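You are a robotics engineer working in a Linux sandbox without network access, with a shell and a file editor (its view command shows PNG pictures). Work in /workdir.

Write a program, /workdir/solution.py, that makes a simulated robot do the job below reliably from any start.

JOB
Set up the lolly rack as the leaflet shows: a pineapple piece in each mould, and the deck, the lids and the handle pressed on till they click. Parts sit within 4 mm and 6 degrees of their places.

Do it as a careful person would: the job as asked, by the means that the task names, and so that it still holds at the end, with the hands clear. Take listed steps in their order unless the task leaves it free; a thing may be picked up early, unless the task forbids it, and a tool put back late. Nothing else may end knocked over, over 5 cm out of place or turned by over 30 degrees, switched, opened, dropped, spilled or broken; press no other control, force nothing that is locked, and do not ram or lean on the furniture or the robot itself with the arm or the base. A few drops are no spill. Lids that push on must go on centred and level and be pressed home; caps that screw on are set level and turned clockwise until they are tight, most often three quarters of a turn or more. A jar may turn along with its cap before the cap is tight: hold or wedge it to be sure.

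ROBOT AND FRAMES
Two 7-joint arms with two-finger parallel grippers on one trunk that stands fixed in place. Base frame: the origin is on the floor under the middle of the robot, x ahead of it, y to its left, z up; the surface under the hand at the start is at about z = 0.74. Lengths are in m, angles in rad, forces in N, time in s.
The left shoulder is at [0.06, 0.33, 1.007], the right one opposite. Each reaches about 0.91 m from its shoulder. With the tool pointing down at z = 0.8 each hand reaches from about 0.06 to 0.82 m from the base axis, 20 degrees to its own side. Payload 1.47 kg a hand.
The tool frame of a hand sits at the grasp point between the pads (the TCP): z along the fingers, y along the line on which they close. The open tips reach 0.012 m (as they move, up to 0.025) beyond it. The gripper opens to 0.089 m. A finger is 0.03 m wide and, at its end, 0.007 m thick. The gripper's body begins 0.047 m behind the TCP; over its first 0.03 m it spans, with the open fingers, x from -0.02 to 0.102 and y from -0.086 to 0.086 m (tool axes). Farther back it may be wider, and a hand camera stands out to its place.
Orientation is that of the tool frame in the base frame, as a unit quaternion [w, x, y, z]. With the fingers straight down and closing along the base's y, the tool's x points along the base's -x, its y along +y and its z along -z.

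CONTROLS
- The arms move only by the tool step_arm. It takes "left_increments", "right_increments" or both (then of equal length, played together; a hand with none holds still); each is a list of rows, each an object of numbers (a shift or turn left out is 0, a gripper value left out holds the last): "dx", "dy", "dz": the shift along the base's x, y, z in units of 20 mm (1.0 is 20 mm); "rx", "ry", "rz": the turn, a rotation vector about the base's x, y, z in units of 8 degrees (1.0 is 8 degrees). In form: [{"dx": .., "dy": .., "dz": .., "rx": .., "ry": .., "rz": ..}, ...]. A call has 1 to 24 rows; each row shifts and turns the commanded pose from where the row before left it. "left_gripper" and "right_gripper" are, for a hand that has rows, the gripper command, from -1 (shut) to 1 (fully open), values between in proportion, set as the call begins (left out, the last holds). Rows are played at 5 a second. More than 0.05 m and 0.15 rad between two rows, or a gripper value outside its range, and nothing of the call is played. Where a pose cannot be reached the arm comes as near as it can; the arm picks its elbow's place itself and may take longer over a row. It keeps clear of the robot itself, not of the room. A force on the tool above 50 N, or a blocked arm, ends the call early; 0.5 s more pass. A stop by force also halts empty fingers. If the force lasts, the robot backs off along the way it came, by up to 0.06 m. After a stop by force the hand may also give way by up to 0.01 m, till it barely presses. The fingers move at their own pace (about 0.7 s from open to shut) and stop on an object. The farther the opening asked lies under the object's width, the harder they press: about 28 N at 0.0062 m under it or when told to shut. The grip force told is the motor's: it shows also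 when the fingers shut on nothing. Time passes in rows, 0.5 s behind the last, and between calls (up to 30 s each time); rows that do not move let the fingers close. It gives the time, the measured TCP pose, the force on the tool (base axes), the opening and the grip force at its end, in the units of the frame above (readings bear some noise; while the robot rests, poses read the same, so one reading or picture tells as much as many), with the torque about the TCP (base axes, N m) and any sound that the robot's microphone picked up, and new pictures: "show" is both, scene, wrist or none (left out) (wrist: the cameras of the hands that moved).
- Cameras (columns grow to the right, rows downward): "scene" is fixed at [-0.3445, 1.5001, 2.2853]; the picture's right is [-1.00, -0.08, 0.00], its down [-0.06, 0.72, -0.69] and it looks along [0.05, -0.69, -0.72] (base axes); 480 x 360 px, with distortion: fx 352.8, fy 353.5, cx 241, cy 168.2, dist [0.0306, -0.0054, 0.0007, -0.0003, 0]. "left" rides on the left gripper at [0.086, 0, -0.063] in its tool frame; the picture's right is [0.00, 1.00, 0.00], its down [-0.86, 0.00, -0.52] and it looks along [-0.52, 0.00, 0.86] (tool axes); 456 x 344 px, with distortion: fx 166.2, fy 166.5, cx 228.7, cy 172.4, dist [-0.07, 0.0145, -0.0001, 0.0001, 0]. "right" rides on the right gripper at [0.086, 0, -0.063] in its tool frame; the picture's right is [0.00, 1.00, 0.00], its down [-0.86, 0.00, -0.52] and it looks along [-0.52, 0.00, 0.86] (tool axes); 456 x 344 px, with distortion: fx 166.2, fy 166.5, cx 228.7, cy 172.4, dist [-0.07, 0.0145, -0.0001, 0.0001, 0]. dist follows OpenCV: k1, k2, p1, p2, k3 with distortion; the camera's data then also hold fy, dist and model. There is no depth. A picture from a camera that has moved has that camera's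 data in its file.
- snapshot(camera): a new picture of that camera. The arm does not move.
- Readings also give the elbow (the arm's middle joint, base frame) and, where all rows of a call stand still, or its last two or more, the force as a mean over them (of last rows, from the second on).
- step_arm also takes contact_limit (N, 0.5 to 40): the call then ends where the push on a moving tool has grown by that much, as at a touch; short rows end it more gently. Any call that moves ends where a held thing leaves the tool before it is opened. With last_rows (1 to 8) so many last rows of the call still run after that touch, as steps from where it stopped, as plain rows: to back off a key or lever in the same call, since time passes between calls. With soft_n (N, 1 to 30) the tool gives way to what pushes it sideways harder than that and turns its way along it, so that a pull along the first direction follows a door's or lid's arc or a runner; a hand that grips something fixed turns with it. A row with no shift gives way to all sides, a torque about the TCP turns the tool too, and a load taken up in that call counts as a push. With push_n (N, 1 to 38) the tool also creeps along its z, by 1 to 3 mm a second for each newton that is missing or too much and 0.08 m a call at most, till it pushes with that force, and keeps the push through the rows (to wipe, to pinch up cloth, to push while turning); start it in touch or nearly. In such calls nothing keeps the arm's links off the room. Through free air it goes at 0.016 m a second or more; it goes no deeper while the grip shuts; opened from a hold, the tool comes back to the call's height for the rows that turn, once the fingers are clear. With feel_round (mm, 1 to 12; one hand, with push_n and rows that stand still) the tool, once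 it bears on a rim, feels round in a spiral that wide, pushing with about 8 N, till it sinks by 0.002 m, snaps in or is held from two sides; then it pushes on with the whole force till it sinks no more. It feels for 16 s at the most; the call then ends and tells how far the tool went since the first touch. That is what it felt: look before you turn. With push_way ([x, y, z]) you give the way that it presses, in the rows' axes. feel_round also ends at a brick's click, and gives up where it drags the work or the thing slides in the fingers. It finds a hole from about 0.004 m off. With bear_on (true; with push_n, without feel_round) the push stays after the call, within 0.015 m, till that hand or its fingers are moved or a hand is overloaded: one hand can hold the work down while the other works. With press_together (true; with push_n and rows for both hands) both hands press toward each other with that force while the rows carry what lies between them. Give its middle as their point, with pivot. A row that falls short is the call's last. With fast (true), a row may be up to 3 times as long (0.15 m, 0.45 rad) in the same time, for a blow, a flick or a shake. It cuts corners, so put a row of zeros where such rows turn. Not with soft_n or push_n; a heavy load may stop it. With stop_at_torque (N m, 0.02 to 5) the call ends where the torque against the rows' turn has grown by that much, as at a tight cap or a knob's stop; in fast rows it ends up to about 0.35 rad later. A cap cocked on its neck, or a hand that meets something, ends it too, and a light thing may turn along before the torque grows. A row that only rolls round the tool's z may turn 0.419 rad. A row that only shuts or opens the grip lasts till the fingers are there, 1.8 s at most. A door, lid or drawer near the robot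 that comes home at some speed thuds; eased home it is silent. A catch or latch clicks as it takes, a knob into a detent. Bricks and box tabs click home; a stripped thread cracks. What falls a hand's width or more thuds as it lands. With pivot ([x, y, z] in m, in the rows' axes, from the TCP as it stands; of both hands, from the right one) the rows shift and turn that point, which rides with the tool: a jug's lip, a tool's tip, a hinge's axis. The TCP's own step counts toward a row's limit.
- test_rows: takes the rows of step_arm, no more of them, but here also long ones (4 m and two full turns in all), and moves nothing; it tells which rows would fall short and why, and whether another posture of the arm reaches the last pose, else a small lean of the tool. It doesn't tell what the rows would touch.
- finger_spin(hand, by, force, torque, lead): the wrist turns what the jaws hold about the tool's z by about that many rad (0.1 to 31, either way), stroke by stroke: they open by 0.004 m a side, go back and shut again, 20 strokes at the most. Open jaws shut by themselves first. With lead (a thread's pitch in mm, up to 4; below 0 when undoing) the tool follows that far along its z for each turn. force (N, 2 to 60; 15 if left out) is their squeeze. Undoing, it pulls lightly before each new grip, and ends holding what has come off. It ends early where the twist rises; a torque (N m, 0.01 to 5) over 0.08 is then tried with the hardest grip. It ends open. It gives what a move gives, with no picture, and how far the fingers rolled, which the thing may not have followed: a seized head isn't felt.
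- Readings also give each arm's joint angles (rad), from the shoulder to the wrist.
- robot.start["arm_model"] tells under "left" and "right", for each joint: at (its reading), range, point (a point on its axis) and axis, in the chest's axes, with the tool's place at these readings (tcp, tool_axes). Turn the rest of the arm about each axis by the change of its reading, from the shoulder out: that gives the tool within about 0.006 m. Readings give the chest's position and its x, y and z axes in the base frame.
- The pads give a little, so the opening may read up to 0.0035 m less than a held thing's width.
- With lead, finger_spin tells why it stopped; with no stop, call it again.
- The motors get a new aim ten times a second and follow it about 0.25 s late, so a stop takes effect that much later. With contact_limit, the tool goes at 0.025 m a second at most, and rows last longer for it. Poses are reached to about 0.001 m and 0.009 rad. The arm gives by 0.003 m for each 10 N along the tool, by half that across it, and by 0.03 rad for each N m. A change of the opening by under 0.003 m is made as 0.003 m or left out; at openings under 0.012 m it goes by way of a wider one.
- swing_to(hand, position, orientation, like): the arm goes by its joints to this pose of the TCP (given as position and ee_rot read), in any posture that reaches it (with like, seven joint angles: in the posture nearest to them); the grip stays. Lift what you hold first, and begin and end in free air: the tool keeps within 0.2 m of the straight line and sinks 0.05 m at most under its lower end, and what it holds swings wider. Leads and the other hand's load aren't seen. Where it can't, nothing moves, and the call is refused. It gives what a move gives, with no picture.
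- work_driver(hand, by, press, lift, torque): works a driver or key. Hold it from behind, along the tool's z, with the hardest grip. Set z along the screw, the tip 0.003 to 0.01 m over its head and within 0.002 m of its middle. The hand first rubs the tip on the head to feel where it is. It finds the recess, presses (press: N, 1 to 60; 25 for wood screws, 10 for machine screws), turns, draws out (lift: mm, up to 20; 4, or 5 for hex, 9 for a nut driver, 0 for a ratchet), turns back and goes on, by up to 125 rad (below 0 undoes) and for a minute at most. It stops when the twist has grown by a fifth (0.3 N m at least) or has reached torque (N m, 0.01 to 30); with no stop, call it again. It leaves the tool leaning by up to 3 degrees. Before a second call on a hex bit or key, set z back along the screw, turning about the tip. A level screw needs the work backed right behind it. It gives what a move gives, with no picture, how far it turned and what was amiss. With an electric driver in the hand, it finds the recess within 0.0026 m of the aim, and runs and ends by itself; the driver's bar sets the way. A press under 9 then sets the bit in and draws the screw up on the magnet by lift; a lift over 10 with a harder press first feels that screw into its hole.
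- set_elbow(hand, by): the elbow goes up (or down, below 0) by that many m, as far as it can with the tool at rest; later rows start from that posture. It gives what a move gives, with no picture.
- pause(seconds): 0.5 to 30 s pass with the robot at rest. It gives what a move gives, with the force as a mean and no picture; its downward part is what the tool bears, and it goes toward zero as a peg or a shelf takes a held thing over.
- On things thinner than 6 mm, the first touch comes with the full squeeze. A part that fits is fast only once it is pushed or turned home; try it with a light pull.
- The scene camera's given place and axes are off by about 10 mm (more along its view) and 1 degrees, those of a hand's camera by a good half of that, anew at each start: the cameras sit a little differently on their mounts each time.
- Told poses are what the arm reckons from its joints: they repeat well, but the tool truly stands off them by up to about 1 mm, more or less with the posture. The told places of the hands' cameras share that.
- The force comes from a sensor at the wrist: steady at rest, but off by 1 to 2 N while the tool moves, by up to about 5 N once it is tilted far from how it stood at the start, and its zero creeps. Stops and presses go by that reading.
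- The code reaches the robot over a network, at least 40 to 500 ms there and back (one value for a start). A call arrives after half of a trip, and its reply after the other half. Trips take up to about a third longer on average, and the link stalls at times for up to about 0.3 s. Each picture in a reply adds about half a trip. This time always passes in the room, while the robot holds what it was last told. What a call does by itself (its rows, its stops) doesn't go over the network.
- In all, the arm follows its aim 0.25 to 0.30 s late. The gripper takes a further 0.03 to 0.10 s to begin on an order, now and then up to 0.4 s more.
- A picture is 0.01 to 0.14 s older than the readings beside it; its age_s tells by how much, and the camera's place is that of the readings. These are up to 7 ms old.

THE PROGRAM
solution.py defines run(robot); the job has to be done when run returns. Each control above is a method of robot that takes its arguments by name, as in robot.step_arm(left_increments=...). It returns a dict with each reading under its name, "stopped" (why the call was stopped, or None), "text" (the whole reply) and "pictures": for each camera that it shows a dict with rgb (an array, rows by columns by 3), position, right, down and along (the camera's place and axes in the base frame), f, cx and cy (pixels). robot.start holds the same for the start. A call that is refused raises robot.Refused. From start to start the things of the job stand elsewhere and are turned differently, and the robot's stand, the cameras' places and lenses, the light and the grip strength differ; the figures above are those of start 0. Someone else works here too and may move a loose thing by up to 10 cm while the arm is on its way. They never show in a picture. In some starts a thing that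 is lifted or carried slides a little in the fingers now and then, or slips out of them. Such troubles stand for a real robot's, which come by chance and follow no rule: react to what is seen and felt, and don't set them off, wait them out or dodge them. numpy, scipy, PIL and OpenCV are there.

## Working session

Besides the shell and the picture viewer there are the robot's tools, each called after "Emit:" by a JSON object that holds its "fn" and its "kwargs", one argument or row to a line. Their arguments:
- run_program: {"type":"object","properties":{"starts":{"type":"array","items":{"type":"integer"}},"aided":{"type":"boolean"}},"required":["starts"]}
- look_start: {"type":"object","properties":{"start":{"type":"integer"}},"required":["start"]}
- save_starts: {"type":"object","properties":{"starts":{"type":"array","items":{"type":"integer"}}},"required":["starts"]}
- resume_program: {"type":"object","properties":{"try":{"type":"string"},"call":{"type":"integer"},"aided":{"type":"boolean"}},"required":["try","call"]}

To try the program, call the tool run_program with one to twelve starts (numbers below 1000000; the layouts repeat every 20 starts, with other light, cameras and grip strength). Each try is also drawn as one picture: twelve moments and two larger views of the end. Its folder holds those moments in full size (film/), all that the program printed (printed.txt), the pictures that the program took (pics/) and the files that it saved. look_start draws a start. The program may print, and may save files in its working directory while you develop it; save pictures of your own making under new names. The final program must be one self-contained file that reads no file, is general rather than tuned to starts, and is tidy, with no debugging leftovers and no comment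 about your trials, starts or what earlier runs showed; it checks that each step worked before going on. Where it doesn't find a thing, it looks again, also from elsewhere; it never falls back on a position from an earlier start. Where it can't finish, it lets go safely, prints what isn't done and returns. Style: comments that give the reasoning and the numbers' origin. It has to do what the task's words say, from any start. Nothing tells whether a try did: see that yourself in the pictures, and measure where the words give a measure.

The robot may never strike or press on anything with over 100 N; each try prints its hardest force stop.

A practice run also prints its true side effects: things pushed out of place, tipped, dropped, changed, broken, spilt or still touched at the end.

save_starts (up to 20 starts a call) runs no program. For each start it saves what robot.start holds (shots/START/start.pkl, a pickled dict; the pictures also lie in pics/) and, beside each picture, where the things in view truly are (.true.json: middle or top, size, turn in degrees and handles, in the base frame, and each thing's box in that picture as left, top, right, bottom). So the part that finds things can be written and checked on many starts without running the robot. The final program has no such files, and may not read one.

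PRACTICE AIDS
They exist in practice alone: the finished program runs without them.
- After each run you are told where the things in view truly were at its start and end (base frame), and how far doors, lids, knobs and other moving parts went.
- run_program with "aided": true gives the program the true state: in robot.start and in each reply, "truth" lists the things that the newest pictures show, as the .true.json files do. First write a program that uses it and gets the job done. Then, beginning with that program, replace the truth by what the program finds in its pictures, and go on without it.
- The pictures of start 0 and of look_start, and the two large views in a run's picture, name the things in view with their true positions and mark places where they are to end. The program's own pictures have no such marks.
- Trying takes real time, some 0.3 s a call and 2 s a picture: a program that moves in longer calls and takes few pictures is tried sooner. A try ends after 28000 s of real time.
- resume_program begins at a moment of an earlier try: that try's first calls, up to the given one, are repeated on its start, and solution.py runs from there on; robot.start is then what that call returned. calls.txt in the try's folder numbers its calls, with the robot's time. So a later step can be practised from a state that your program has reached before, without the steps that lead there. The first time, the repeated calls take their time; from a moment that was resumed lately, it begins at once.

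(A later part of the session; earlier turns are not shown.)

```bash
cd /workdir && cat src/a_geom.py src/b_parts.py
```

```text
"""Sets up the lolly rack in the leaflet's order: deck, six moulds, six pineapple pieces, six lids, handle.

Everything is found with the hand cameras, by fitting the parts' outlines to views from several sides.
Grasps and routes are planned against boxes round the known things. A lid that lies badly is passed to
the other hand or laid down first. Parts are lowered till they touch, pressed till the click is heard,
and looked at afterwards. A step that fails raises Trouble, and the job goes on from what is then seen.

A pose is a 4 x 4 matrix in the base frame. Lengths are in m unless they are said to be in mm.
"""
from itertools import product

import numpy as np
import cv2
from scipy import ndimage
from scipy.spatial.transform import Rotation


# ------------------------------------------------------------------------------------------------
# Geometry
# ------------------------------------------------------------------------------------------------

MM = 0.001
X, Y, Z = np.eye(3)
DEG = np.pi / 180


def turn(vector):
    return Rotation.from_rotvec(vector).as_matrix()


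def turn_of(matrix):
    return Rotation.from_matrix(matrix).as_rotvec()


def unit(v):
    return v / (np.linalg.norm(v, axis=-1, keepdims=True) + 1e-12)


def frame(place=(0, 0, 0), axes=None):
    T = np.eye(4)
    T[:3, 3] = place
    if axes is not None:
        T[:3, :3] = axes
    return T


def level(x, y, z, yaw):
    return frame((x, y, z), turn(Z * yaw))


def inv(T):
    return frame(-T[:3, :3].T @ T[:3, 3], T[:3, :3].T)


def apply(T, points):
    return np.asarray(points) @ T[:3, :3].T + T[:3, 3]


def shifted(T, by):
    return frame(T[:3, 3] + by, T[:3, :3])


def yaw_of(T):
    return np.arctan2(T[1, 0], T[0, 0])


def tilt_of(T):
    return np.arccos(np.clip(T[2, 2], -1, 1))


def apart(A, B):
    """Distance and angle between two poses."""
    return np.linalg.norm(A[:3, 3] - B[:3, 3]), np.linalg.norm(turn_of(A[:3, :3] @ B[:3, :3].T))


HALF_TURN = frame(axes=np.diag([-1.0, -1.0, 1.0]))


def twin_nearest(T, to):
    """Every part looks the same after half a turn about its z; pick the twin nearest to a pose."""
    return T if T[:3, 0] @ to[:3, 0] + T[:3, 1] @ to[:3, 1] >= 0 else T @ HALF_TURN


def rounded(length, width, radius=0.0, at=(0, 0), along=(6, 4), arc=3):
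    """Outline of a rounded rectangle, anticlockwise."""
    corners = []
    for k, (sx, sy) in enumerate([(1, 1), (-1, 1), (-1, -1), (1, -1)]):
        a = (k + np.linspace(0, 1, arc + 1 if radius else 1)) * np.pi / 2
        middle = np.array([sx * (length / 2 - radius), sy * (width / 2 - radius)])
        corners.append(middle + radius * np.c_[np.cos(a), np.sin(a)])
    ring = []
    for k in range(4):
        ring += [corners[k], np.linspace(corners[k][-1], corners[(k + 1) % 4][0], along[k % 2] + 1)[1:-1]]
    return np.vstack(ring) + at


def circle(radius, at=(0, 0), n=10):
    a = np.arange(n) * 2 * np.pi / n
    return radius * np.c_[np.cos(a), np.sin(a)] + at


def divided(corners, n):
    """A closed outline with n points to each of its sides."""
    corners = np.asarray(corners, float)
    return np.vstack([np.linspace(a, b, n, endpoint=False) for a, b in zip(corners, np.roll(corners, -1, 0))])


def raised(ring, height, plane='xy'):
    """A flat outline in mm as points in m, in one of a part's planes."""
    order = {'xy': [0, 1, 2], 'xz': [0, 2, 1], 'yz': [2, 0, 1]}[plane]
    return np.c_[ring, np.full(len(ring), height)][:, order] * MM


class Shape:
    """A part as convex solids and flat plates, with points and tangents along its edges."""

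    def __init__(self):
        self.solids, self.faces = [], []
        self.points, self.tangents = np.zeros((0, 3)), np.zeros((0, 3))

    def edges(self, starts, ends):
        self.points = np.vstack([self.points, (starts + ends) / 2])
        self.tangents = np.vstack([self.tangents, unit(ends - starts)])

    def ring(self, ring):
        self.edges(ring, np.roll(ring, -1, 0))

    def solid(self, bottom, top, steps=0):
        self.solids.append(np.vstack([bottom, top]))
        self.ring(bottom)
        self.ring(top)
        for k in range(steps):
            self.edges(bottom + (top - bottom) * k / steps, bottom + (top - bottom) * (k + 1) / steps)
        return self

    def plate(self, rings, low, high, plane='xy', slices=3):
        for height in np.linspace(low, high, slices):
            self.faces.append([raised(ring, height, plane) for ring in rings])
        for ring in self.faces[-1] + self.faces[-slices]:
            self.ring(ring)
        return self


def box(x, y, z, T=np.eye(4)):
    """A box from its spans in mm in the frame T, as (pose of its middle, half sizes)."""
    spans = np.sort(np.array([x, y, z], float), axis=1) * MM
    return T @ frame(spans.mean(1)), (spans[:, 1] - spans[:, 0]) / 2


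def placed(T, boxes):
    return [(T @ pose, half) for pose, half in boxes]


def distance(points, boxes):
    """How far each point is from the nearest box; below 0 inside one."""
    nearest = np.full(points.shape[:-1], 1.0)
    for pose, half in boxes:
        q = np.abs((points - pose[:3, 3]) @ pose[:3, :3]) - half
        outside = np.maximum(q, 0)
        inside = np.minimum(np.maximum(np.maximum(q[..., 0], q[..., 1]), q[..., 2]), 0)
        nearest = np.minimum(nearest, np.sqrt(np.einsum('...i,...i', outside, outside)) + inside)
    return nearest


def clearance(poses, boxes, obstacles, enough=0.03):
    """For each pose of a body made of boxes, the gap to the nearest obstacle, up to `enough` and
    below 0 where they overlap. Two boxes are apart if one of 15 axes separates them."""
    middles = np.reshape(poses, (-1, 1, 4, 4)) @ np.array([pose for pose, _ in boxes])
    halves = np.array([half for _, half in boxes])
    least = np.full(len(middles), enough)
    for pose, half in obstacles:
        offset = (middles[..., :3, 3] - pose[:3, 3]) @ pose[:3, :3]
        rough = np.linalg.norm(np.maximum(np.abs(offset) - half, 0), axis=-1) - np.linalg.norm(halves, axis=1)
        n, k = np.nonzero(rough < least[:, None])
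        if len(n):
            own = middles[n, k, :3, :3].swapaxes(1, 2) @ pose[:3, :3]
            axes = np.hstack([np.broadcast_to(np.eye(3), own.shape), own] + [np.cross(own, e) for e in (X, Y, Z)])
            length = np.linalg.norm(axes, axis=-1)
            gap = (np.abs(axes @ offset[n, k, :, None]) - np.abs(axes @ own.swapaxes(1, 2)) @ halves[k, :, None])
            gap = (gap[..., 0] - np.abs(axes) @ half - 1e-6) / (length + 1e-9)
            np.minimum.at(least, n, gap.max(1))
    return least


def lowest(poses, boxes):
    """For each pose of a body made of boxes, the height of its lowest corner."""
    return np.min([(poses @ pose)[:, 2, 3] - np.abs((poses @ pose)[:, 2, :3]) @ half for pose, half in boxes], 0)


def breed(cost_of, places, axes, shift, swing, broods):
    """Better poses by random steps that shrink as they go. `broods` tells how many of the best go
    on, and for how many rounds. Gives places, axes and costs, the best first."""
    chance, cost, size = np.random.default_rng(len(places)), cost_of(places, axes), 1.0
    for count, rounds in broods:
        keep = np.resize(np.argsort(cost)[:count], max(count, 60))
        places, axes, cost = places[keep], axes[keep], cost[keep]
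        for _ in range(rounds):
            step, size = chance.normal(size=(len(cost), 6)) * size, 0.95 * size
            new_places, new_axes = places + shift * step[:, :3], turn(swing * step[:, 3:]) @ axes
            new_cost = cost_of(new_places, new_axes)
            better = new_cost < cost
            places[better], axes[better], cost[better] = new_places[better], new_axes[better], new_cost[better]
    order = np.argsort(cost)
    return places[order], axes[order], cost[order]


def random_axes(chance, count):
    return Rotation.from_quat(chance.normal(size=(count, 4))).as_matrix()


def lattice(x, y, z):
    return np.stack(np.meshgrid(x, y, z, indexing='ij'), -1).reshape(-1, 3)


# ------------------------------------------------------------------------------------------------
# The parts. Sizes are in mm, measured on calibrated close-ups of the set. In each part's frame x
# is its long way and z is up when it is in its place.
# ------------------------------------------------------------------------------------------------

TABLE = 0.74                    # as the task gives it
TABLE_BOX = box((0, 2000), (-1500, 1500), (-100, 0), frame(Z * TABLE))
CELLS = [(68 * i, 36 * j) for j in (1, -1) for i in (-1, 0, 1)]      # the deck's holes
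DECK_SEAT = 56 * MM             # top of the base's end walls
PEG_TOP = 64 * MM
RIM_SEAT = 91 * MM              # a mould's rim over the table when it stands in the rack
HANDLE_SEAT = 59 * MM           # the legs stand on the deck's plate, in sockets 12 mm deep


class Part(Shape):
    """A shape with its colour, boxes that enclose it, and marks to search for it by: layers of
    (colour, height, points that have this colour, points that have not)."""

    def __init__(self, name, colour):
        super().__init__()
        self.name, self.colour, self.boxes, self.marks, self.grips = name, colour, [], [], []
        self.last_seen = None       # where one of these has to be looked for, if any

    @property
    def middle(self):
        return np.mean([pose[:3, 3] for pose, _ in self.boxes], 0)


def grid_mm(xs, ys):
    return np.array([(x, y) for x in xs for y in ys], float)


def make_deck():
    """A plate with six holes, a rib along its middle and two sockets; the frame is in its underside."""
    deck = Part('deck', 'yellow')
    holes = [rounded(51.4, 30, 8, cell, along=(4, 2), arc=2) for cell in CELLS]
    deck.plate([rounded(240, 130, 10, along=(20, 10))] + holes, 0, 3, slices=2)
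    for ring, top in [(rounded(136, 8), 21)] + [(rounded(19, 21, 3, (x, 0), (1, 1)), 15) for x in (-109, 109)]:
        deck.solids.append(np.vstack([raised(ring, 3), raised(ring, top)]))
    deck.boxes = [box((-120, 120), (-65, 65), (0, 3)), box((-68, 68), (-4, 4), (3, 21))]
    deck.boxes += [box((99 * side, 119 * side), (-11, 11), (3, 15)) for side in (-1, 1)]
    deck.marks = [('yellow', 3, grid_mm((-108, -34, 34, 108), (-58, -36, 0, 36, 58)),
                   np.vstack([CELLS, grid_mm((-90, 0, 90), (-77, 77)), grid_mm((-132, 132), (-40, 40))]))]
    return deck


def make_base():
    """A floor and two end walls, each with a window and two pegs; the frame is in its underside."""
    base = Part('base', 'blue')
    floor = rounded(240, 130, 10, along=(24, 12))
    base.solid(raised(floor, 0), raised(floor, 10))
    for side in (-1, 1):
        for y0, y1, low in [(-57.5, -35, 10), (35, 57.5, 10), (-57.5, 57.5, 39)]:
            ring = rounded(11.4, y1 - y0, at=(112 * side, (y0 + y1) / 2), along=(1, 3 if low == 10 else 12))
            base.solid(raised(ring, low), raised(ring, 54), steps=5 if low == 10 else 1)
        for y in (-46, 46):
            base.solids.append(np.vstack([raised(circle(2.5, (112 * side, y)), 54),
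                                          raised(circle(1.5, (112 * side, y)), 64)]))
        base.boxes.append(box((106 * side, 118 * side), (-58, 58), (0, 60)))
    base.boxes.append(box((-120, 120), (-65, 65), (0, 10)))
    base.marks = [('blue', 10, grid_mm((-100, -50, 0, 50, 100), (-55, 0, 55)), grid_mm((-60, 0, 60), (-80, 80))),
                  ('blue', 54, grid_mm((-112, 112), (-50, -25, 0, 25, 50)), grid_mm((-135, 135), (-30, 30)))]
    return base


def make_mould():
    """Only the white rim of a clear mould shows well; the frame is in the rim's middle."""
    mould = Part('mould', 'rim')
    mould.ring(raised(rounded(52, 30, 7, along=(10, 5), arc=3), -1.5))
    # It is 85 mm tall, and its walls taper by 3 degrees a side: by 0.1 mm in all for each mm.
    mould.wall = np.vstack([raised(rounded(53 + 0.1 * z, 31 + 0.1 * z, 7, along=(4, 2), arc=2), z)
                            for z in np.linspace(0, -84, 13)])
    mould.boxes = [box((-27 - 0.05 * z, 27 + 0.05 * z), (-16 - 0.05 * z, 16 + 0.05 * z), (z - 28.3, z))
                   for z in (0, -28.3, -56.6)]
    mould.marks = [('rim', 0, rounded(52, 30, 7, along=(5, 2), arc=1),
                    np.vstack([rounded(40, 18, along=(3, 1)), rounded(64, 42, along=(3, 2))]))]
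    return mould


def make_piece():
    piece = Part('pineapple piece', 'yellow')
    ring = rounded(24, 12, along=(6, 4))
    piece.solid(raised(ring, 0), raised(ring, 16), steps=3)
    piece.boxes = [box((-12, 12), (-7, 7), (0, 16))]
    piece.marks = [('yellow', 14, grid_mm((-9, -3, 3, 9), (-3, 3)), rounded(46, 36, 14, along=(2, 1), arc=2))]
    return piece


def make_lid():
    """The frame is in the plate's underside, where the lid rests on a mould's rim."""
    lid = Part('lid', 'green')
    plate = rounded(58, 36, 9, along=(10, 5), arc=4)
    lid.solid(raised(plate, 0), raised(plate, 3))
    lid.solid(raised(rounded(45, 24, 5), -6), raised(rounded(49, 27, 6), 0))
    a = np.linspace(np.pi, 2 * np.pi, 7)
    side = np.linspace(-6, -46, 11)[:-1]
    stick = np.vstack([np.c_[np.full(10, -6), side], np.c_[6 * np.cos(a), 6 * np.sin(a) - 46],
                       np.c_[np.full(10, 6), side[::-1]]])
    lid.solid(raised(stick, -1.2, 'xz'), raised(stick, 1.2, 'xz'))
    half = [(8, 3), (9.5, 13), (14, 24), (7.5, 22), (9, 32), (3.5, 27)]
    lid.plate([divided(half + [(0, 37)] + [(-x, z) for x, z in half[::-1]], 2)], -5, 5, 'xz', slices=6)
    lid.boxes = [box((-29, 29), (-10, 10), (0, 3)), box((-22, 22), (-18, 18), (0, 3)),
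                 box((-26.5, 26.5), (-15.5, 15.5), (0, 3)), box((-23, 23), (-12.5, 12.5), (-6, 0)),
                 box((-6, 6), (-1.3, 1.3), (-52, -6)), box((-9.5, 9.5), (-5, 5), (3, 35)),
                 box((-13, 13), (-5, 5), (16, 25))]
    return lid


def make_handle():
    """The frame is midway between the tips of the legs."""
    handle = Part('handle', 'red')
    a = np.linspace(0, np.pi / 2, 5)
    for side in (-1, 1):
        rails = []
        for out in (-3.6, 3.6):
            path = np.vstack([np.c_[np.full(9, 109 + out), np.linspace(0, 76, 10)[:-1]],
                              np.c_[90 + (19 + out) * np.cos(a), 76 + (19 + out) * np.sin(a)],
                              np.c_[np.linspace(90, 39, 7)[1:], np.full(6, 95 + out)]]) * (side, 1)
            rails += [raised(path, y, 'xz') for y in (-4.9, 4.9)]
        for rail in rails:
            handle.edges(rail[:-1], rail[1:])
        handle.solids += [np.vstack([rail[k:k + 2] for rail in rails]) for k in range(len(rails[0]) - 1)]
        handle.boxes += [box((105 * side, 113 * side), (-5, 5), (0, 86)),
                         box((96 * side, 109 * side), (-5, 5), (82, 97))]
    sleeve = rounded(78, 15, along=(10, 2))
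    handle.solid(raised(sleeve, 88), raised(sleeve, 101), steps=2)
    handle.boxes += [box((-98, 98), (-5, 5), (91, 99)), box((-39, 39), (-7.5, 7.5), (88, 101))]
    handle.marks = [('red', 96, grid_mm(range(-100, 101, 20), (0,)), grid_mm((-70, 0, 70), (-25, 25)))]
    return handle


def make_holder():
    """The two slotted bars in which lids stand and the two blocks in which the handle stands."""
    holder = Part('holder', 'wood')
    for side in (-1, 1):
        bar = rounded(234, 28, at=(0, 45 * side), along=(20, 3))
        block = rounded(25, 25, at=(110 * side, 125), along=(3, 3))
        holder.solid(raised(bar, 4), raised(bar, 54), steps=4).solid(raised(block, 4), raised(block, 27), steps=2)
        holder.boxes += [box((-117, 117), (31 * side, 59 * side), (0, 54)),
                         box((97 * side, 123 * side), (112, 138), (0, 27))]
    holder.boxes.append(box((-135, 135), (-92, 152), (-10, 4)))
    along = (-110, -41, 0, 41, 110)
    holder.marks = [('wood', 54, grid_mm(along, (-53, -37, 37, 53)),
                     np.vstack([grid_mm(along, (-85, 0, 85)), grid_mm((-135, 135), (-45, 45))])),
                    ('wood', 27, grid_mm((-118, -102, 102, 118), (125,)), grid_mm((-60, 60), (125,)))]
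    return holder


def make_leaflet():
    """An A3 sheet that leans back by 30 degrees on a prop; it is known by its coloured drawings."""
    leaflet = Part('leaflet', None)
    lean = frame((0, 0, 0.0045), turn(-X * 30 * DEG))
    leaflet.boxes = [box((-212, 212), (0, 5), (0, 303), lean), box((-212, 212), (75, 170), (0, 125))]
    drawings = [('blue', 185, (-175, -150, -125), (-200, -102)), ('blue', 165, (-70, -51, -30), (0, 102)),
                ('yellow', 211, (-70, -51, -30), (-102, 0)), ('green', 86, (-165, -154, 35, 60), (-102, 0)),
                ('green', 79, (127, 152, 176), (95, 205)), ('green', 51, (127, 152, 176), (95, 205)),
                ('yellow', 90, (115, 140, 165, 190), (95,)), ('yellow', 42, (115, 140, 165, 190), (0,)),
                ('blue', 55, (12, 80, 90), (-5, 102))]
    for colour, up, on, off in drawings:
        _, back, height = apply(lean, Z * up * MM) / MM
        leaflet.marks.append((colour, height, grid_mm(on, (back,)), grid_mm(off, (back,))))
    return leaflet


DECK, BASE, MOULD, PIECE = make_deck(), make_base(), make_mould(), make_piece()
LID, HANDLE, HOLDER, LEAFLET = make_lid(), make_handle(), make_holder(), make_leaflet()

OPEN = 0.0888       # the gripper's full opening


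def tip_reach(gap):
    """The fingers swing on 55 mm links, so their tips lie 12 mm (open) to 25 mm past the TCP."""
    return np.sqrt(0.055 ** 2 - (gap / 2 - 0.009) ** 2) - 0.030


def gripper_boxes(gap):
    """The gripper in its tool frame: fingers and links first, then palm, body and camera."""
    pad, tip = gap / 2 / MM, tip_reach(gap) / MM
    boxes = []
    for s in (-1, 1):
        boxes += [box((-16, 16), (s * pad, s * (pad + 7)), (tip - 9, tip)),
                  box((-16, 16), (s * pad, s * (pad + 13)), (tip - 40, tip - 9)),
                  box((-15, 15), (s * (pad + 2), s * (pad + 24)), (tip - 54, tip - 35)),
                  box((-15, 15), (s * (pad + 4), s * (pad + 36)), (tip - 72, tip - 48)),
                  box((-15, 15), (s * 20, s * max(60, pad + 41)), (-100, tip - 68))]
    return boxes + [box((-20, 27), (-54, 54), (-80, -47)), box((-38, 38), (-52, 52), (-290, -72)),
                    box((68, 102), (-24, 24), (-100, -47))]
```

```bash
cd /workdir && cat src/c_vision.py
```

```text
# ------------------------------------------------------------------------------------------------
# Seeing
# ------------------------------------------------------------------------------------------------

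# Mixes of red, green and blue that are about 0 on grey and high on the part, to locate edges by.
CONTRAST = {'yellow': (.5, .5, -1), 'green': (-.5, 1, -.5), 'blue': (-.5, -.5, 1), 'red': (1, -1.3, .3),
            'wood': (1, 0, -1), 'rim': (0, 0, 1)}


def sample(image, pixels, outside=0):
    """Interpolated values of an image at any array of pixel positions."""
    flat = np.ascontiguousarray(pixels.reshape(-1, 2), np.float32)
    rows = np.resize(flat, (len(flat) // 1024 + 1, 1024, 2))
    values = cv2.remap(image, rows, None, cv2.INTER_LINEAR, borderValue=outside)
    return values.ravel()[:len(flat)].reshape(pixels.shape[:-1])


def ramp(value, low, high):
    return np.clip((value - low) / (high - low), 0, 1)


class View:
    """One picture of a hand's camera, with what the robot and the known things hide in it."""
    ray_tables = {}

    def __init__(self, picture, hand, robot_boxes):
        self.hand, self.tool, self.robot_boxes = hand, hand.pose, robot_boxes
        u, _, v = np.linalg.svd(np.c_[picture['right'], picture['down'], picture['along']])
        self.told = frame(picture['position'], u @ v)
        self.focal = np.array([picture['f'], picture.get('fy', picture['f'])])
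        self.centre = np.array([picture['cx'], picture['cy']]) - 0.5      # told from the pixels' corners
        self.dist = np.array(picture.get('dist', np.zeros(5)), float)
        rgb = np.asarray(picture['rgb'], np.float32)
        self.height, self.width = rgb.shape[:2]
        # The table is grey and fills most of the view, so its pixels tell the colour cast.
        few = rgb[::4, ::4].reshape(-1, 3)
        grey = few[(np.ptp(few, axis=1) < 0.2 * few.max(1)) & (few.min(1) > 70) & (few.max(1) < 235)]
        cast = np.median(grey / grey.mean(1, keepdims=True), axis=0) if len(grey) > 200 else 1
        self.rgb = (rgb / cast).astype(np.float32)
        self.maps, self.depth = {}, None

    @property
    def pose(self):
        return self.told @ self.hand.mount_fix

    def project(self, points, pose=None):
        pose = self.pose if pose is None else pose
        q = (points - pose[:3, 3]) @ pose[:3, :3]
        ahead = np.maximum(q[..., 2], 0.4 * np.hypot(q[..., 0], q[..., 1]) + 1e-6)
        x, y = q[..., 0] / ahead, q[..., 1] / ahead
        k1, k2, p1, p2, k3 = self.dist
        r2 = x * x + y * y
        radial = 1 + r2 * (k1 + r2 * (k2 + r2 * k3))
        return np.stack([x * radial + 2 * p1 * x * y + p2 * (r2 + 2 * x * x),
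                         y * radial + 2 * p2 * x * y + p1 * (r2 + 2 * y * y)], -1) * self.focal + self.centre

    def rays(self):
        """Each pixel's line of sight in the camera's axes."""
        key = (self.width, *self.focal, *self.centre, *self.dist)
        if key not in self.ray_tables:
            pixels = np.dstack(np.meshgrid(np.arange(self.width), np.arange(self.height))).astype(float)
            flat = cv2.undistortPoints(((pixels - self.centre) / self.focal).reshape(-1, 1, 2), np.eye(3), self.dist)
            self.ray_tables[key] = unit(np.c_[flat[:, 0], np.ones(len(flat))]).astype(np.float32)
        return self.ray_tables[key]

    def hide(self, boxes=(), confusing=()):
        """Note for each pixel how far off the first box is, the robot's own included. What shows
        in front of a confusing box counts as hidden, too."""
        rays, depth = self.rays(), np.full(self.width * self.height, 9, np.float32)
        for k, (pose, half) in enumerate([*confusing, *self.robot_boxes, *boxes]):
            local = inv(pose) @ self.pose
            start, size = local[:3, 3], np.linalg.norm(half)
            if (np.abs(start) < half + 0.004).all():
                continue
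            # Only rays that meet the ball around the box can meet the box.
            along = rays @ (-local[:3, :3].T @ start).astype(np.float32)
            outside = start @ start - size ** 2
            some = np.flatnonzero(along > (np.sqrt(outside) if outside > 0 else -9))
            slope = 1 / (local[:3, :3] @ rays[some].T + 1e-9)
            a, b = (-half - start)[:, None] * slope, (half - start)[:, None] * slope
            enter, leave = np.minimum(a, b).max(0), np.maximum(a, b).min(0)
            hit = (enter < leave) & (enter > 0)
            depth[some] = np.minimum(depth[some], np.where(hit, enter * (k >= len(confusing)), 9))
        self.depth = cv2.erode(depth.reshape(self.height, self.width), np.ones((5, 5), np.uint8))
        self.depth[:2] = self.depth[-2:] = self.depth[:, :2] = self.depth[:, -2:] = 0
        return self

    def sees(self, points, pixels=None, slack=0.004):
        pixels = self.project(points) if pixels is None else pixels
        return np.linalg.norm(points - self.pose[:3, 3], axis=-1) < sample(self.depth, np.round(pixels)) + slack

    def colour(self, name):
        """How surely each pixel has this colour, 0 to 1. Ratios make it independent of the light;
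        the ramps lie midway between the parts' colours and those of table, trays and wood."""
        if name not in self.maps:
            r, g, b = cv2.split(cv2.GaussianBlur(self.rgb, (0, 0), 0.5))
            hue = (g - b) / np.maximum(r - b, 1)                # red 0.1, wood 0.55, yellow 0.8
            if name == 'green':
                share = ramp((g - np.maximum(r, b)) / (g + 25), 0.07, 0.19)
            elif name == 'blue':
                share = ramp((b - np.maximum(r, 0.8 * g)) / (b + 25), 0.13, 0.25)
            elif name == 'yellow':
                share = ramp((np.minimum(r, g) - b) / (r + 25), 0.2, 0.34)
                share *= ramp(hue, 0.58, 0.66) * ramp(r - 0.8 * g, 0, 10)
            elif name == 'red':
                share = ramp((r - g) / (r + 25), 0.22, 0.38) * ramp(-hue, -0.42, -0.3)
            elif name == 'wood':
                share = ramp((r - b) / (r + 25), 0.1, 0.22) * ramp(hue, 0.3, 0.4) * ramp(-hue, -0.74, -0.66)
            else:       # a rim is a pale line, under 9 px wide
                pale = np.minimum(np.minimum(r, g), b)
                around = cv2.morphologyEx(pale, cv2.MORPH_OPEN, cv2.getStructuringElement(cv2.MORPH_ELLIPSE, (9, 9)))
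                share = ramp((pale - around) / (pale + 25), 0.04, 0.14) * ramp(pale, 90, 130)
            self.maps[name] = share.astype(np.float32)
        return self.maps[name]

    def contrast(self, name):
        if (name, 'edge') not in self.maps:
            self.maps[name, 'edge'] = self.rgb @ np.array(CONTRAST[name], np.float32)
        return self.maps[name, 'edge']

    def silhouette(self, part, T, fine=1):
        """The part's mask, `fine` times finer than the picture, and the pixel of its corner."""
        solids = [self.project(apply(T, solid)) for solid in part.solids]
        faces = [[self.project(apply(T, ring)) for ring in face] for face in part.faces]
        every = np.vstack(solids + [face[0] for face in faces])
        size = np.array([self.width, self.height])
        corner = np.clip(np.floor(every.min(0)) - 4, 0, size - 1).astype(int)
        span = np.clip(np.ceil(every.max(0)) + 5, 1, size).astype(int) - corner
        mask = np.zeros(np.maximum(span[::-1], 1) * fine, np.uint8)

        def sixteenths(pixels):
            return np.round((pixels - corner + 0.5) * fine * 16 - 8).astype(np.int32)
        for solid in solids:
            cv2.fillConvexPoly(mask, cv2.convexHull(sixteenths(solid)), 1, shift=4)
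        for face in faces:
            cv2.fillPoly(mask, [sixteenths(ring) for ring in face], 1, shift=4)
        return mask, corner

    def outline(self, part, T):
        """Those edge points of the part that show as its outline: indices, pixels, outward normals."""
        points = apply(T, part.points)
        pixels = self.project(points)
        along = unit(self.project(points + 1e-4 * part.tangents @ T[:3, :3].T) - pixels)
        normals = along[:, ::-1] * (1, -1)
        shown = self.sees(points, pixels)
        if part.solids and shown.any():
            mask, corner = self.silhouette(part, T, 4)

            def inside(step):
                return sample(mask, np.round((pixels + step * normals - corner + 0.5) * 4 - 0.5)).astype(int)
            outward = inside(-0.4) - inside(0.4)
            normals = normals * outward[:, None]
            shown &= (outward != 0) & (inside(2) == 0) & (inside(-1.2) == 1)
        return np.flatnonzero(shown), pixels[shown], normals[shown]

    def edges(self, part, T, reach):
        """Look across the expected outline for the real one. Gives the points' indices, the
        pixels found, the normals, and how many points should have shown."""
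        index, pixels, normals = self.outline(part, T)
        # Close by, a pixel is finer than the shapes are known, so all is measured in larger steps.
        zoom = np.maximum(1, 0.19 / np.linalg.norm(apply(T, part.points[index]) - self.pose[:3, 3], axis=1))[:, None]
        normals = normals * zoom
        steps = np.arange(-reach - 3, reach + 3.01, 0.5)
        across = pixels[:, None] + steps[:, None] * normals[:, None]
        profile, share = sample(self.contrast(part.colour), across), sample(self.colour(part.colour), across)
        if part.colour == 'rim':
            strength = profile[:, 5:-5] - (profile[:, :-10] + profile[:, 10:]) / 2
            likely = (share[:, 5:-5] > 0.4) | (zoom > 1.2)
        else:
            strength = profile[:, 3:-7] - profile[:, 7:-3]
            likely = (np.maximum(share[:, 1:-9], share[:, 3:-7]) > 0.5) & (share[:, 10:] < 0.5)
        steps = steps[5:-5]
        before, peak, after = strength[:, :-2], strength[:, 1:-1], strength[:, 2:]
        score = peak * np.exp(-0.5 * (steps[1:-1] / reach) ** 2)
        score *= likely[:, 1:-1] & (peak >= before) & (peak >= after) & (peak > 6)
        rows, best = np.arange(len(index)), score.argmax(1)
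        a, b, c = before[rows, best], peak[rows, best], after[rows, best]
        offset = steps[1:-1][best] + 0.25 * (a - c) / np.minimum(a - 2 * b + c, -1e-3)
        found = score[rows, best] > 0
        return index[found], (pixels + offset[:, None] * normals)[found], (normals / zoom ** 2)[found], len(index)


def small_move(x):
    return frame(x[:3], turn(x[3:6]))


def spread(x, y, z, rx, ry, rz):
    """How far a pose may be off along (mm) and about (degrees) its own axes."""
    return np.array([x * MM, y * MM, z * MM, rx * DEG, ry * DEG, rz * DEG])


ANY = spread(20, 20, 20, 20, 20, 20)
RESTING = spread(20, 20, 1, 0.3, 0.3, 15)
MOUNT = spread(7, 7, 10, 0.7, 0.7, 0.7)       # as the robot's data sheet gives it


class Fit:
    """A part's pose, how many points of its outline should show there, and how many were found."""

    def __init__(self, pose, expected, count):
        self.pose, self.expected, self.count, self.support = pose, expected, count, count / max(expected, 1)

    def good(self, support=0.6, count=20):
        return self.support >= support and self.count >= count


def fit_together(views, items, reaches=(6, 4, 3, 2, 2), calibrate=None):
    """Move each (part, pose, spread) till its outline lies on the edges in the views. With
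    `calibrate`, the true mount of that hand's camera is found along with the poses."""
    sigma = np.concatenate([item[2] for item in items] + [MOUNT] * bool(calibrate))
    x = np.zeros(len(sigma))
    if calibrate:
        x[-6:] = np.r_[calibrate.mount_fix[:3, 3], turn_of(calibrate.mount_fix[:3, :3])]

    def pose(k):
        return items[k][1] @ small_move(x[6 * k:6 * k + 6])

    def misses(k, view, index, pixels, normals):
        points = apply(pose(k), items[k][0].points[index])
        return ((view.project(points) - pixels) * normals).sum(1)

    for reach in reaches:
        found = [(k, view, view.edges(items[k][0], pose(k), reach)) for k in range(len(items)) for view in views]
        tolerated = max(0.35, reach / 4)
        for _ in range(3):
            normal, pull = np.diag(1 / sigma ** 2), -x / sigma ** 2
            for k, view, (index, pixels, normals, _) in found:
                if not len(index):
                    continue
                miss, points = misses(k, view, index, pixels, normals), items[k][0].points[index]
                world = apply(pose(k), points)
                # Change of each miss with a shift of its point along the base's axes.
                slope = np.stack([((view.project(world + 1e-5 * axis) - pixels) * normals).sum(1) - miss
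                                  for axis in (X, Y, Z)], 1) / 1e-5
                jacobian = np.zeros((len(miss), len(x)))
                own = slope @ pose(k)[:3, :3]
                jacobian[:, 6 * k:6 * k + 6] = np.c_[slope @ items[k][1][:3, :3], np.cross(points, own)]
                if calibrate:
                    seen = slope @ view.pose[:3, :3]
                    jacobian[:, -6:] = -np.c_[seen, np.cross(apply(inv(view.pose), world), seen)]
                # Neighbouring edge points err alike, so each counts as if it were 1 px unsure.
                weight = 1 / (1 + (miss / tolerated) ** 2)
                normal += jacobian.T @ (jacobian * weight[:, None])
                pull -= jacobian.T @ (miss * weight)
            x += np.linalg.solve(normal, pull)
            if calibrate:
                calibrate.mount_fix = small_move(x[-6:])
    hits, expected = np.zeros((2, len(items)))
    for k, view, (index, pixels, normals, shown) in found:
        hits[k] += (np.abs(misses(k, view, index, pixels, normals)) < 1).sum()
        expected[k] += shown
    return [Fit(pose(k), expected[k], hits[k]) for k in range(len(items))]


def fit(views, part, T, unsure=RESTING, reaches=(6, 4, 3, 2, 2)):
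    return fit_together(views, [(part, T, unsure)], reaches)[0]


WORKSPACE = ((0.15, 1.05), (-0.65, 0.9))      # x and y of all that the arms reach, with a margin


def search(views, part, z, area=WORKSPACE, cell=0.003, yaws=np.arange(-180, 0, 6), least=0.45, most=1, spacing=0.03):
    """Level poses of a part at height z, best first: its marks are slid over maps of the table
    that hold, for each colour and height, how well the views agree on that colour there."""
    margin = int(max(np.linalg.norm(np.vstack(m[2:]), axis=1).max() for m in part.marks) * MM / cell) + 2
    xs, ys = (np.arange(low - margin * cell, high + margin * cell, cell) for low, high in area)
    layers = []
    for colour, height, on, off in part.marks:
        points = lattice(xs, ys, [z + height * MM])
        total, count = np.zeros((2, len(points)), np.float32)
        for view in views:
            pixels = view.project(points)
            seen = view.sees(points, pixels)
            total += seen * sample(view.colour(colour), pixels)
            count += seen
        layer = (total / np.maximum(count, 1)).reshape(len(xs), len(ys))
        if colour == 'rim':
            layer = cv2.dilate(layer, np.ones((3, 3), np.uint8))
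        layers.append(cv2.GaussianBlur(layer, (0, 0), 0.7))
    shape = len(xs) - 2 * margin, len(ys) - 2 * margin
    best, best_yaw = np.full(shape, -1, np.float32), np.zeros(shape)
    counts = [sum(len(mark[k]) for mark in part.marks) for k in (2, 3)]
    for yaw in yaws * DEG:
        score = np.zeros(shape, np.float32)
        for layer, (_, _, on, off) in zip(layers, part.marks):
            for points, weight in ((on, 1 / counts[0]), (off, -1 / counts[1])):
                for i, j in np.round(points @ turn(Z * yaw)[:2, :2].T * MM / cell).astype(int) + margin:
                    score += np.float32(weight) * layer[i:i + shape[0], j:j + shape[1]]
        best_yaw[score > best] = yaw
        best = np.maximum(best, score)
    poses = []
    while len(poses) < most and best.max() > least:
        i, j = np.unravel_index(best.argmax(), shape)
        poses.append(level(xs[i + margin], ys[j + margin], z, best_yaw[i, j]))
        cv2.circle(best, (int(j), int(i)), int(spacing / cell), -1, -1)
    return poses


def around(T, radius):
    return tuple((T[k, 3] - radius, T[k, 3] + radius) for k in (0, 1))


def hull(views, colour, low, high, cell, grow=0):
    """Which cells of a block of space have the colour in every view that sees them, two at least."""
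    spans = [np.arange(a, b, cell) for a, b in zip(low, high)]
    points = lattice(*spans)
    alive, count = np.arange(len(points)), np.zeros(len(points), int)
    for view in views:
        pixels = view.project(points[alive])
        share = cv2.dilate(view.colour(colour), np.ones((2 * grow + 1,) * 2, np.uint8))
        seen = view.sees(points[alive], pixels, slack=0)
        count[alive] += seen
        alive = alive[~seen | (sample(share, pixels) > 0.3)]
    filled = np.zeros(len(points), bool)
    filled[alive] = count[alive] >= max(2, len(views) // 3)
    return filled.reshape([len(span) for span in spans])


def clumps(views, colour, area, known=(), least=12, top=0.1):
    """The middles of the lumps of a colour that the known boxes do not account for, largest first."""
    low, cell = np.array([area[0][0], area[1][0], TABLE + 0.004]), 0.005
    filled = hull(views, colour, low, (area[0][1], area[1][1], TABLE + top), cell, grow=1)
    cells = np.argwhere(filled)
    filled[tuple(cells[distance(low + cells * cell, known) < 0.012].T)] = False
    labels, count = ndimage.label(ndimage.binary_dilation(filled))
    groups = sorted((np.argwhere(filled & (labels == k + 1)) for k in range(count)), key=len, reverse=True)
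    return [low + cell * group.mean(0) for group in groups if len(group) >= least]


def locate(views, part, point, solid=(), taken=(), tries=6):
    """The pose of a part that lies anyhow near a point. Random poses are bred till the part's edges
    lie within the space that has its colour; the best few are then fitted to the pictures."""
    size = np.linalg.norm(part.points, axis=1).max()
    cell, low = size / 26, point - 1.5 * size
    filled = hull(views, part.colour, low, point + 1.5 * size, cell)
    cells = low + cell * np.argwhere(filled)
    free = (distance(cells, list(solid) + [TABLE_BOX]) > -0.001) & (distance(cells, taken) > 0.001)
    filled[filled] = free
    seeds = cells[free & (np.linalg.norm(cells - point, axis=1) < 0.6 * size)]
    if len(seeds) < 10:
        return Fit(frame(point), 0, 0)
    outside = np.minimum(ndimage.distance_transform_edt(~filled), 5)
    chance = np.random.default_rng(len(seeds))
    body = chance.permutation(part.points)
    picks = [0]
    for _ in range(47):             # 48 edge points, each as far as can be from those before
        picks.append(np.linalg.norm(body[:, None] - body[picks], axis=-1).min(1).argmax())
    middle = body.mean(0)

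    def misfit(places, axes):
        index = ((body[picks] - middle) @ axes.swapaxes(1, 2) + places[:, None] - low) / cell
        return ndimage.map_coordinates(outside, index.transpose(2, 0, 1), order=1, cval=5).mean(1)

    poses, broods = [], [(1500, 10), (375, 15), (94, 25)]
    bred = breed(misfit, chance.choice(seeds, 6000), random_axes(chance, 6000), size / 16, 0.25, broods)
    for place, axes, _ in zip(*bred):
        T = frame(place, axes) @ frame(-middle)
        gaps = np.array([apart(twin_nearest(T, other), other) for other in poses]).reshape(-1, 2)
        if len(poses) < tries and (gaps / (0.008, 25 * DEG)).max(1).min(initial=2) > 1:
            poses.append(T)
    fits = [fit(views, part, T, ANY, (5, 3, 2)) for T in poses]
    return fit(views, part, max(fits, key=lambda f: f.support * f.count).pose, ANY, (3, 2, 2))


def mould_match(views, places, axes):
    """How well moulds in these poses agree with the views: up to 1.5 for the share of the rim that
    shows as a bright line, and up to 1 for that of the sides that are paler than what is beside them."""
    ring, along = places[:, None] + MOULD.points[::2] @ axes.swapaxes(1, 2), MOULD.tangents[::2] @ axes.swapaxes(1, 2)
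    depths = np.linspace(-0.012, -0.078, 6)
    spine, sums = places[:, None] + depths[:, None] * axes[:, None, :, 2], np.zeros((4, len(places)))
    for view in views:
        def light(points):
            return np.log(sample(view.contrast('rim'), view.project(points)) + 25)
        eye, seen, on = view.pose[:3, 3], view.sees(ring), light(ring)
        # 0.018 rad are 3 px to either side of the rim.
        aside = 0.018 * np.linalg.norm(ring - eye, axis=-1, keepdims=True) * unit(np.cross(along, ring - eye))
        ridge = np.maximum(on - np.maximum(light(ring + aside), light(ring - aside)), 0)
        sums[:2] += (seen * np.tanh(ridge / 0.1) * ramp(on, np.log(120), np.log(150))).mean(1), seen.mean(1)
        # Half the body's width as it is seen: the rounded section tapers by 3 degrees a side.
        across = unit(np.cross(axes[:, :, 2], places - eye))
        facing = np.abs((across[:, None] @ axes)[:, 0, :2])
        half = (facing @ (0.019, 0.008) + 0.007)[:, None] + np.tan(3 * DEG) * depths
        for side in (across, -across):
            inner, outer = (spine + (half + step)[..., None] * side[:, None] for step in (-0.0018, 0.0018))
            seen = view.sees(outer)
            sums[2:] += (seen * np.tanh((light(inner) - light(outer)) / 0.08)).mean(1) / 2, seen.mean(1) / 2
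    return (1.5, 1) @ (sums[::2] / (np.maximum(sums[1::2], 2) + 0.3))


def locate_moulds(views, point, radius, solid, most):
    """(Match, pose), the best first, for moulds that lie anyhow near a point. Being clear, they fill
    no space with a colour; poses are bred from the spots that most views show on a bright line."""
    steps, heights = np.arange(-radius, radius, 0.003), np.arange(0.018, 0.18, 0.003)      # up to one on another
    seeds = lattice(point[0] + steps, point[1] + steps, TABLE + heights)
    bright, count = np.zeros((2, len(seeds)))
    for view in views:
        pixels = view.project(seeds)
        seen = view.sees(seeds, pixels, slack=0)
        bright += seen * sample(cv2.dilate(view.colour('rim'), np.ones((2, 2), np.uint8)), pixels)
        count += seen
    bright /= np.maximum(count, 3)
    seeds = seeds[np.argsort(-bright)[:(bright > 0.55).sum()]]
    seeds = seeds[distance(seeds, solid) > 0.004]
    wall = np.vstack([raised(rounded(52 + 0.1 * z, 30 + 0.1 * z, 7, along=(2, 1), arc=1), z) for z in (0, -42, -84)])
    chance, found, n = np.random.default_rng(len(seeds)), [], 20000
    while len(found) < most and len(seeds):
        near = np.linalg.norm(seeds - seeds[0], axis=1) < 0.035
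        some, seeds = seeds[near], seeds[~near]
        if len(some) < 6:
            continue
        boxes = [b for b in solid + [TABLE_BOX] if distance(some[:1], [b])[0] < 0.14]

        def fault(places, axes):
            """A mould neither sinks into things nor floats over them by more than the tray's 18 mm."""
            gap = distance(places[:, None] + wall @ axes.swapaxes(1, 2), boxes).min(1)
            return 40 * np.maximum(-0.002 - gap, 0) + 20 * np.maximum(gap - 0.021, 0)

        # It rests on a broad or a narrow side or on its foot, or leans a little from there.
        rests = np.c_[chance.choice((0, 90), n), chance.choice((87, 87, 0), n), chance.uniform(0, 360, n)]
        leans = turn(chance.normal(size=(n, 3)) * chance.choice((0.1, 0.4), (n, 1)))
        axes = leans @ Rotation.from_euler('zxz', rests, degrees=True).as_matrix()
        places = chance.choice(some, n) - (axes @ chance.choice(MOULD.points, n)[..., None])[..., 0]
        keep = np.flatnonzero(fault(places, axes) < 0.2)[:4000]
        if len(keep) >= 200:
            places, axes, cost = breed(lambda *pose: fault(*pose) - mould_match(views, *pose), places[keep], axes[keep],
                                       0.003, 0.25, [(1000, 8), (250, 12), (60, 12), (15, 12), (4, 12), (1, 12)])
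            found.append((-cost[0], frame(places[0], axes[0])))
    return sorted(found, key=lambda pair: -pair[0])
```

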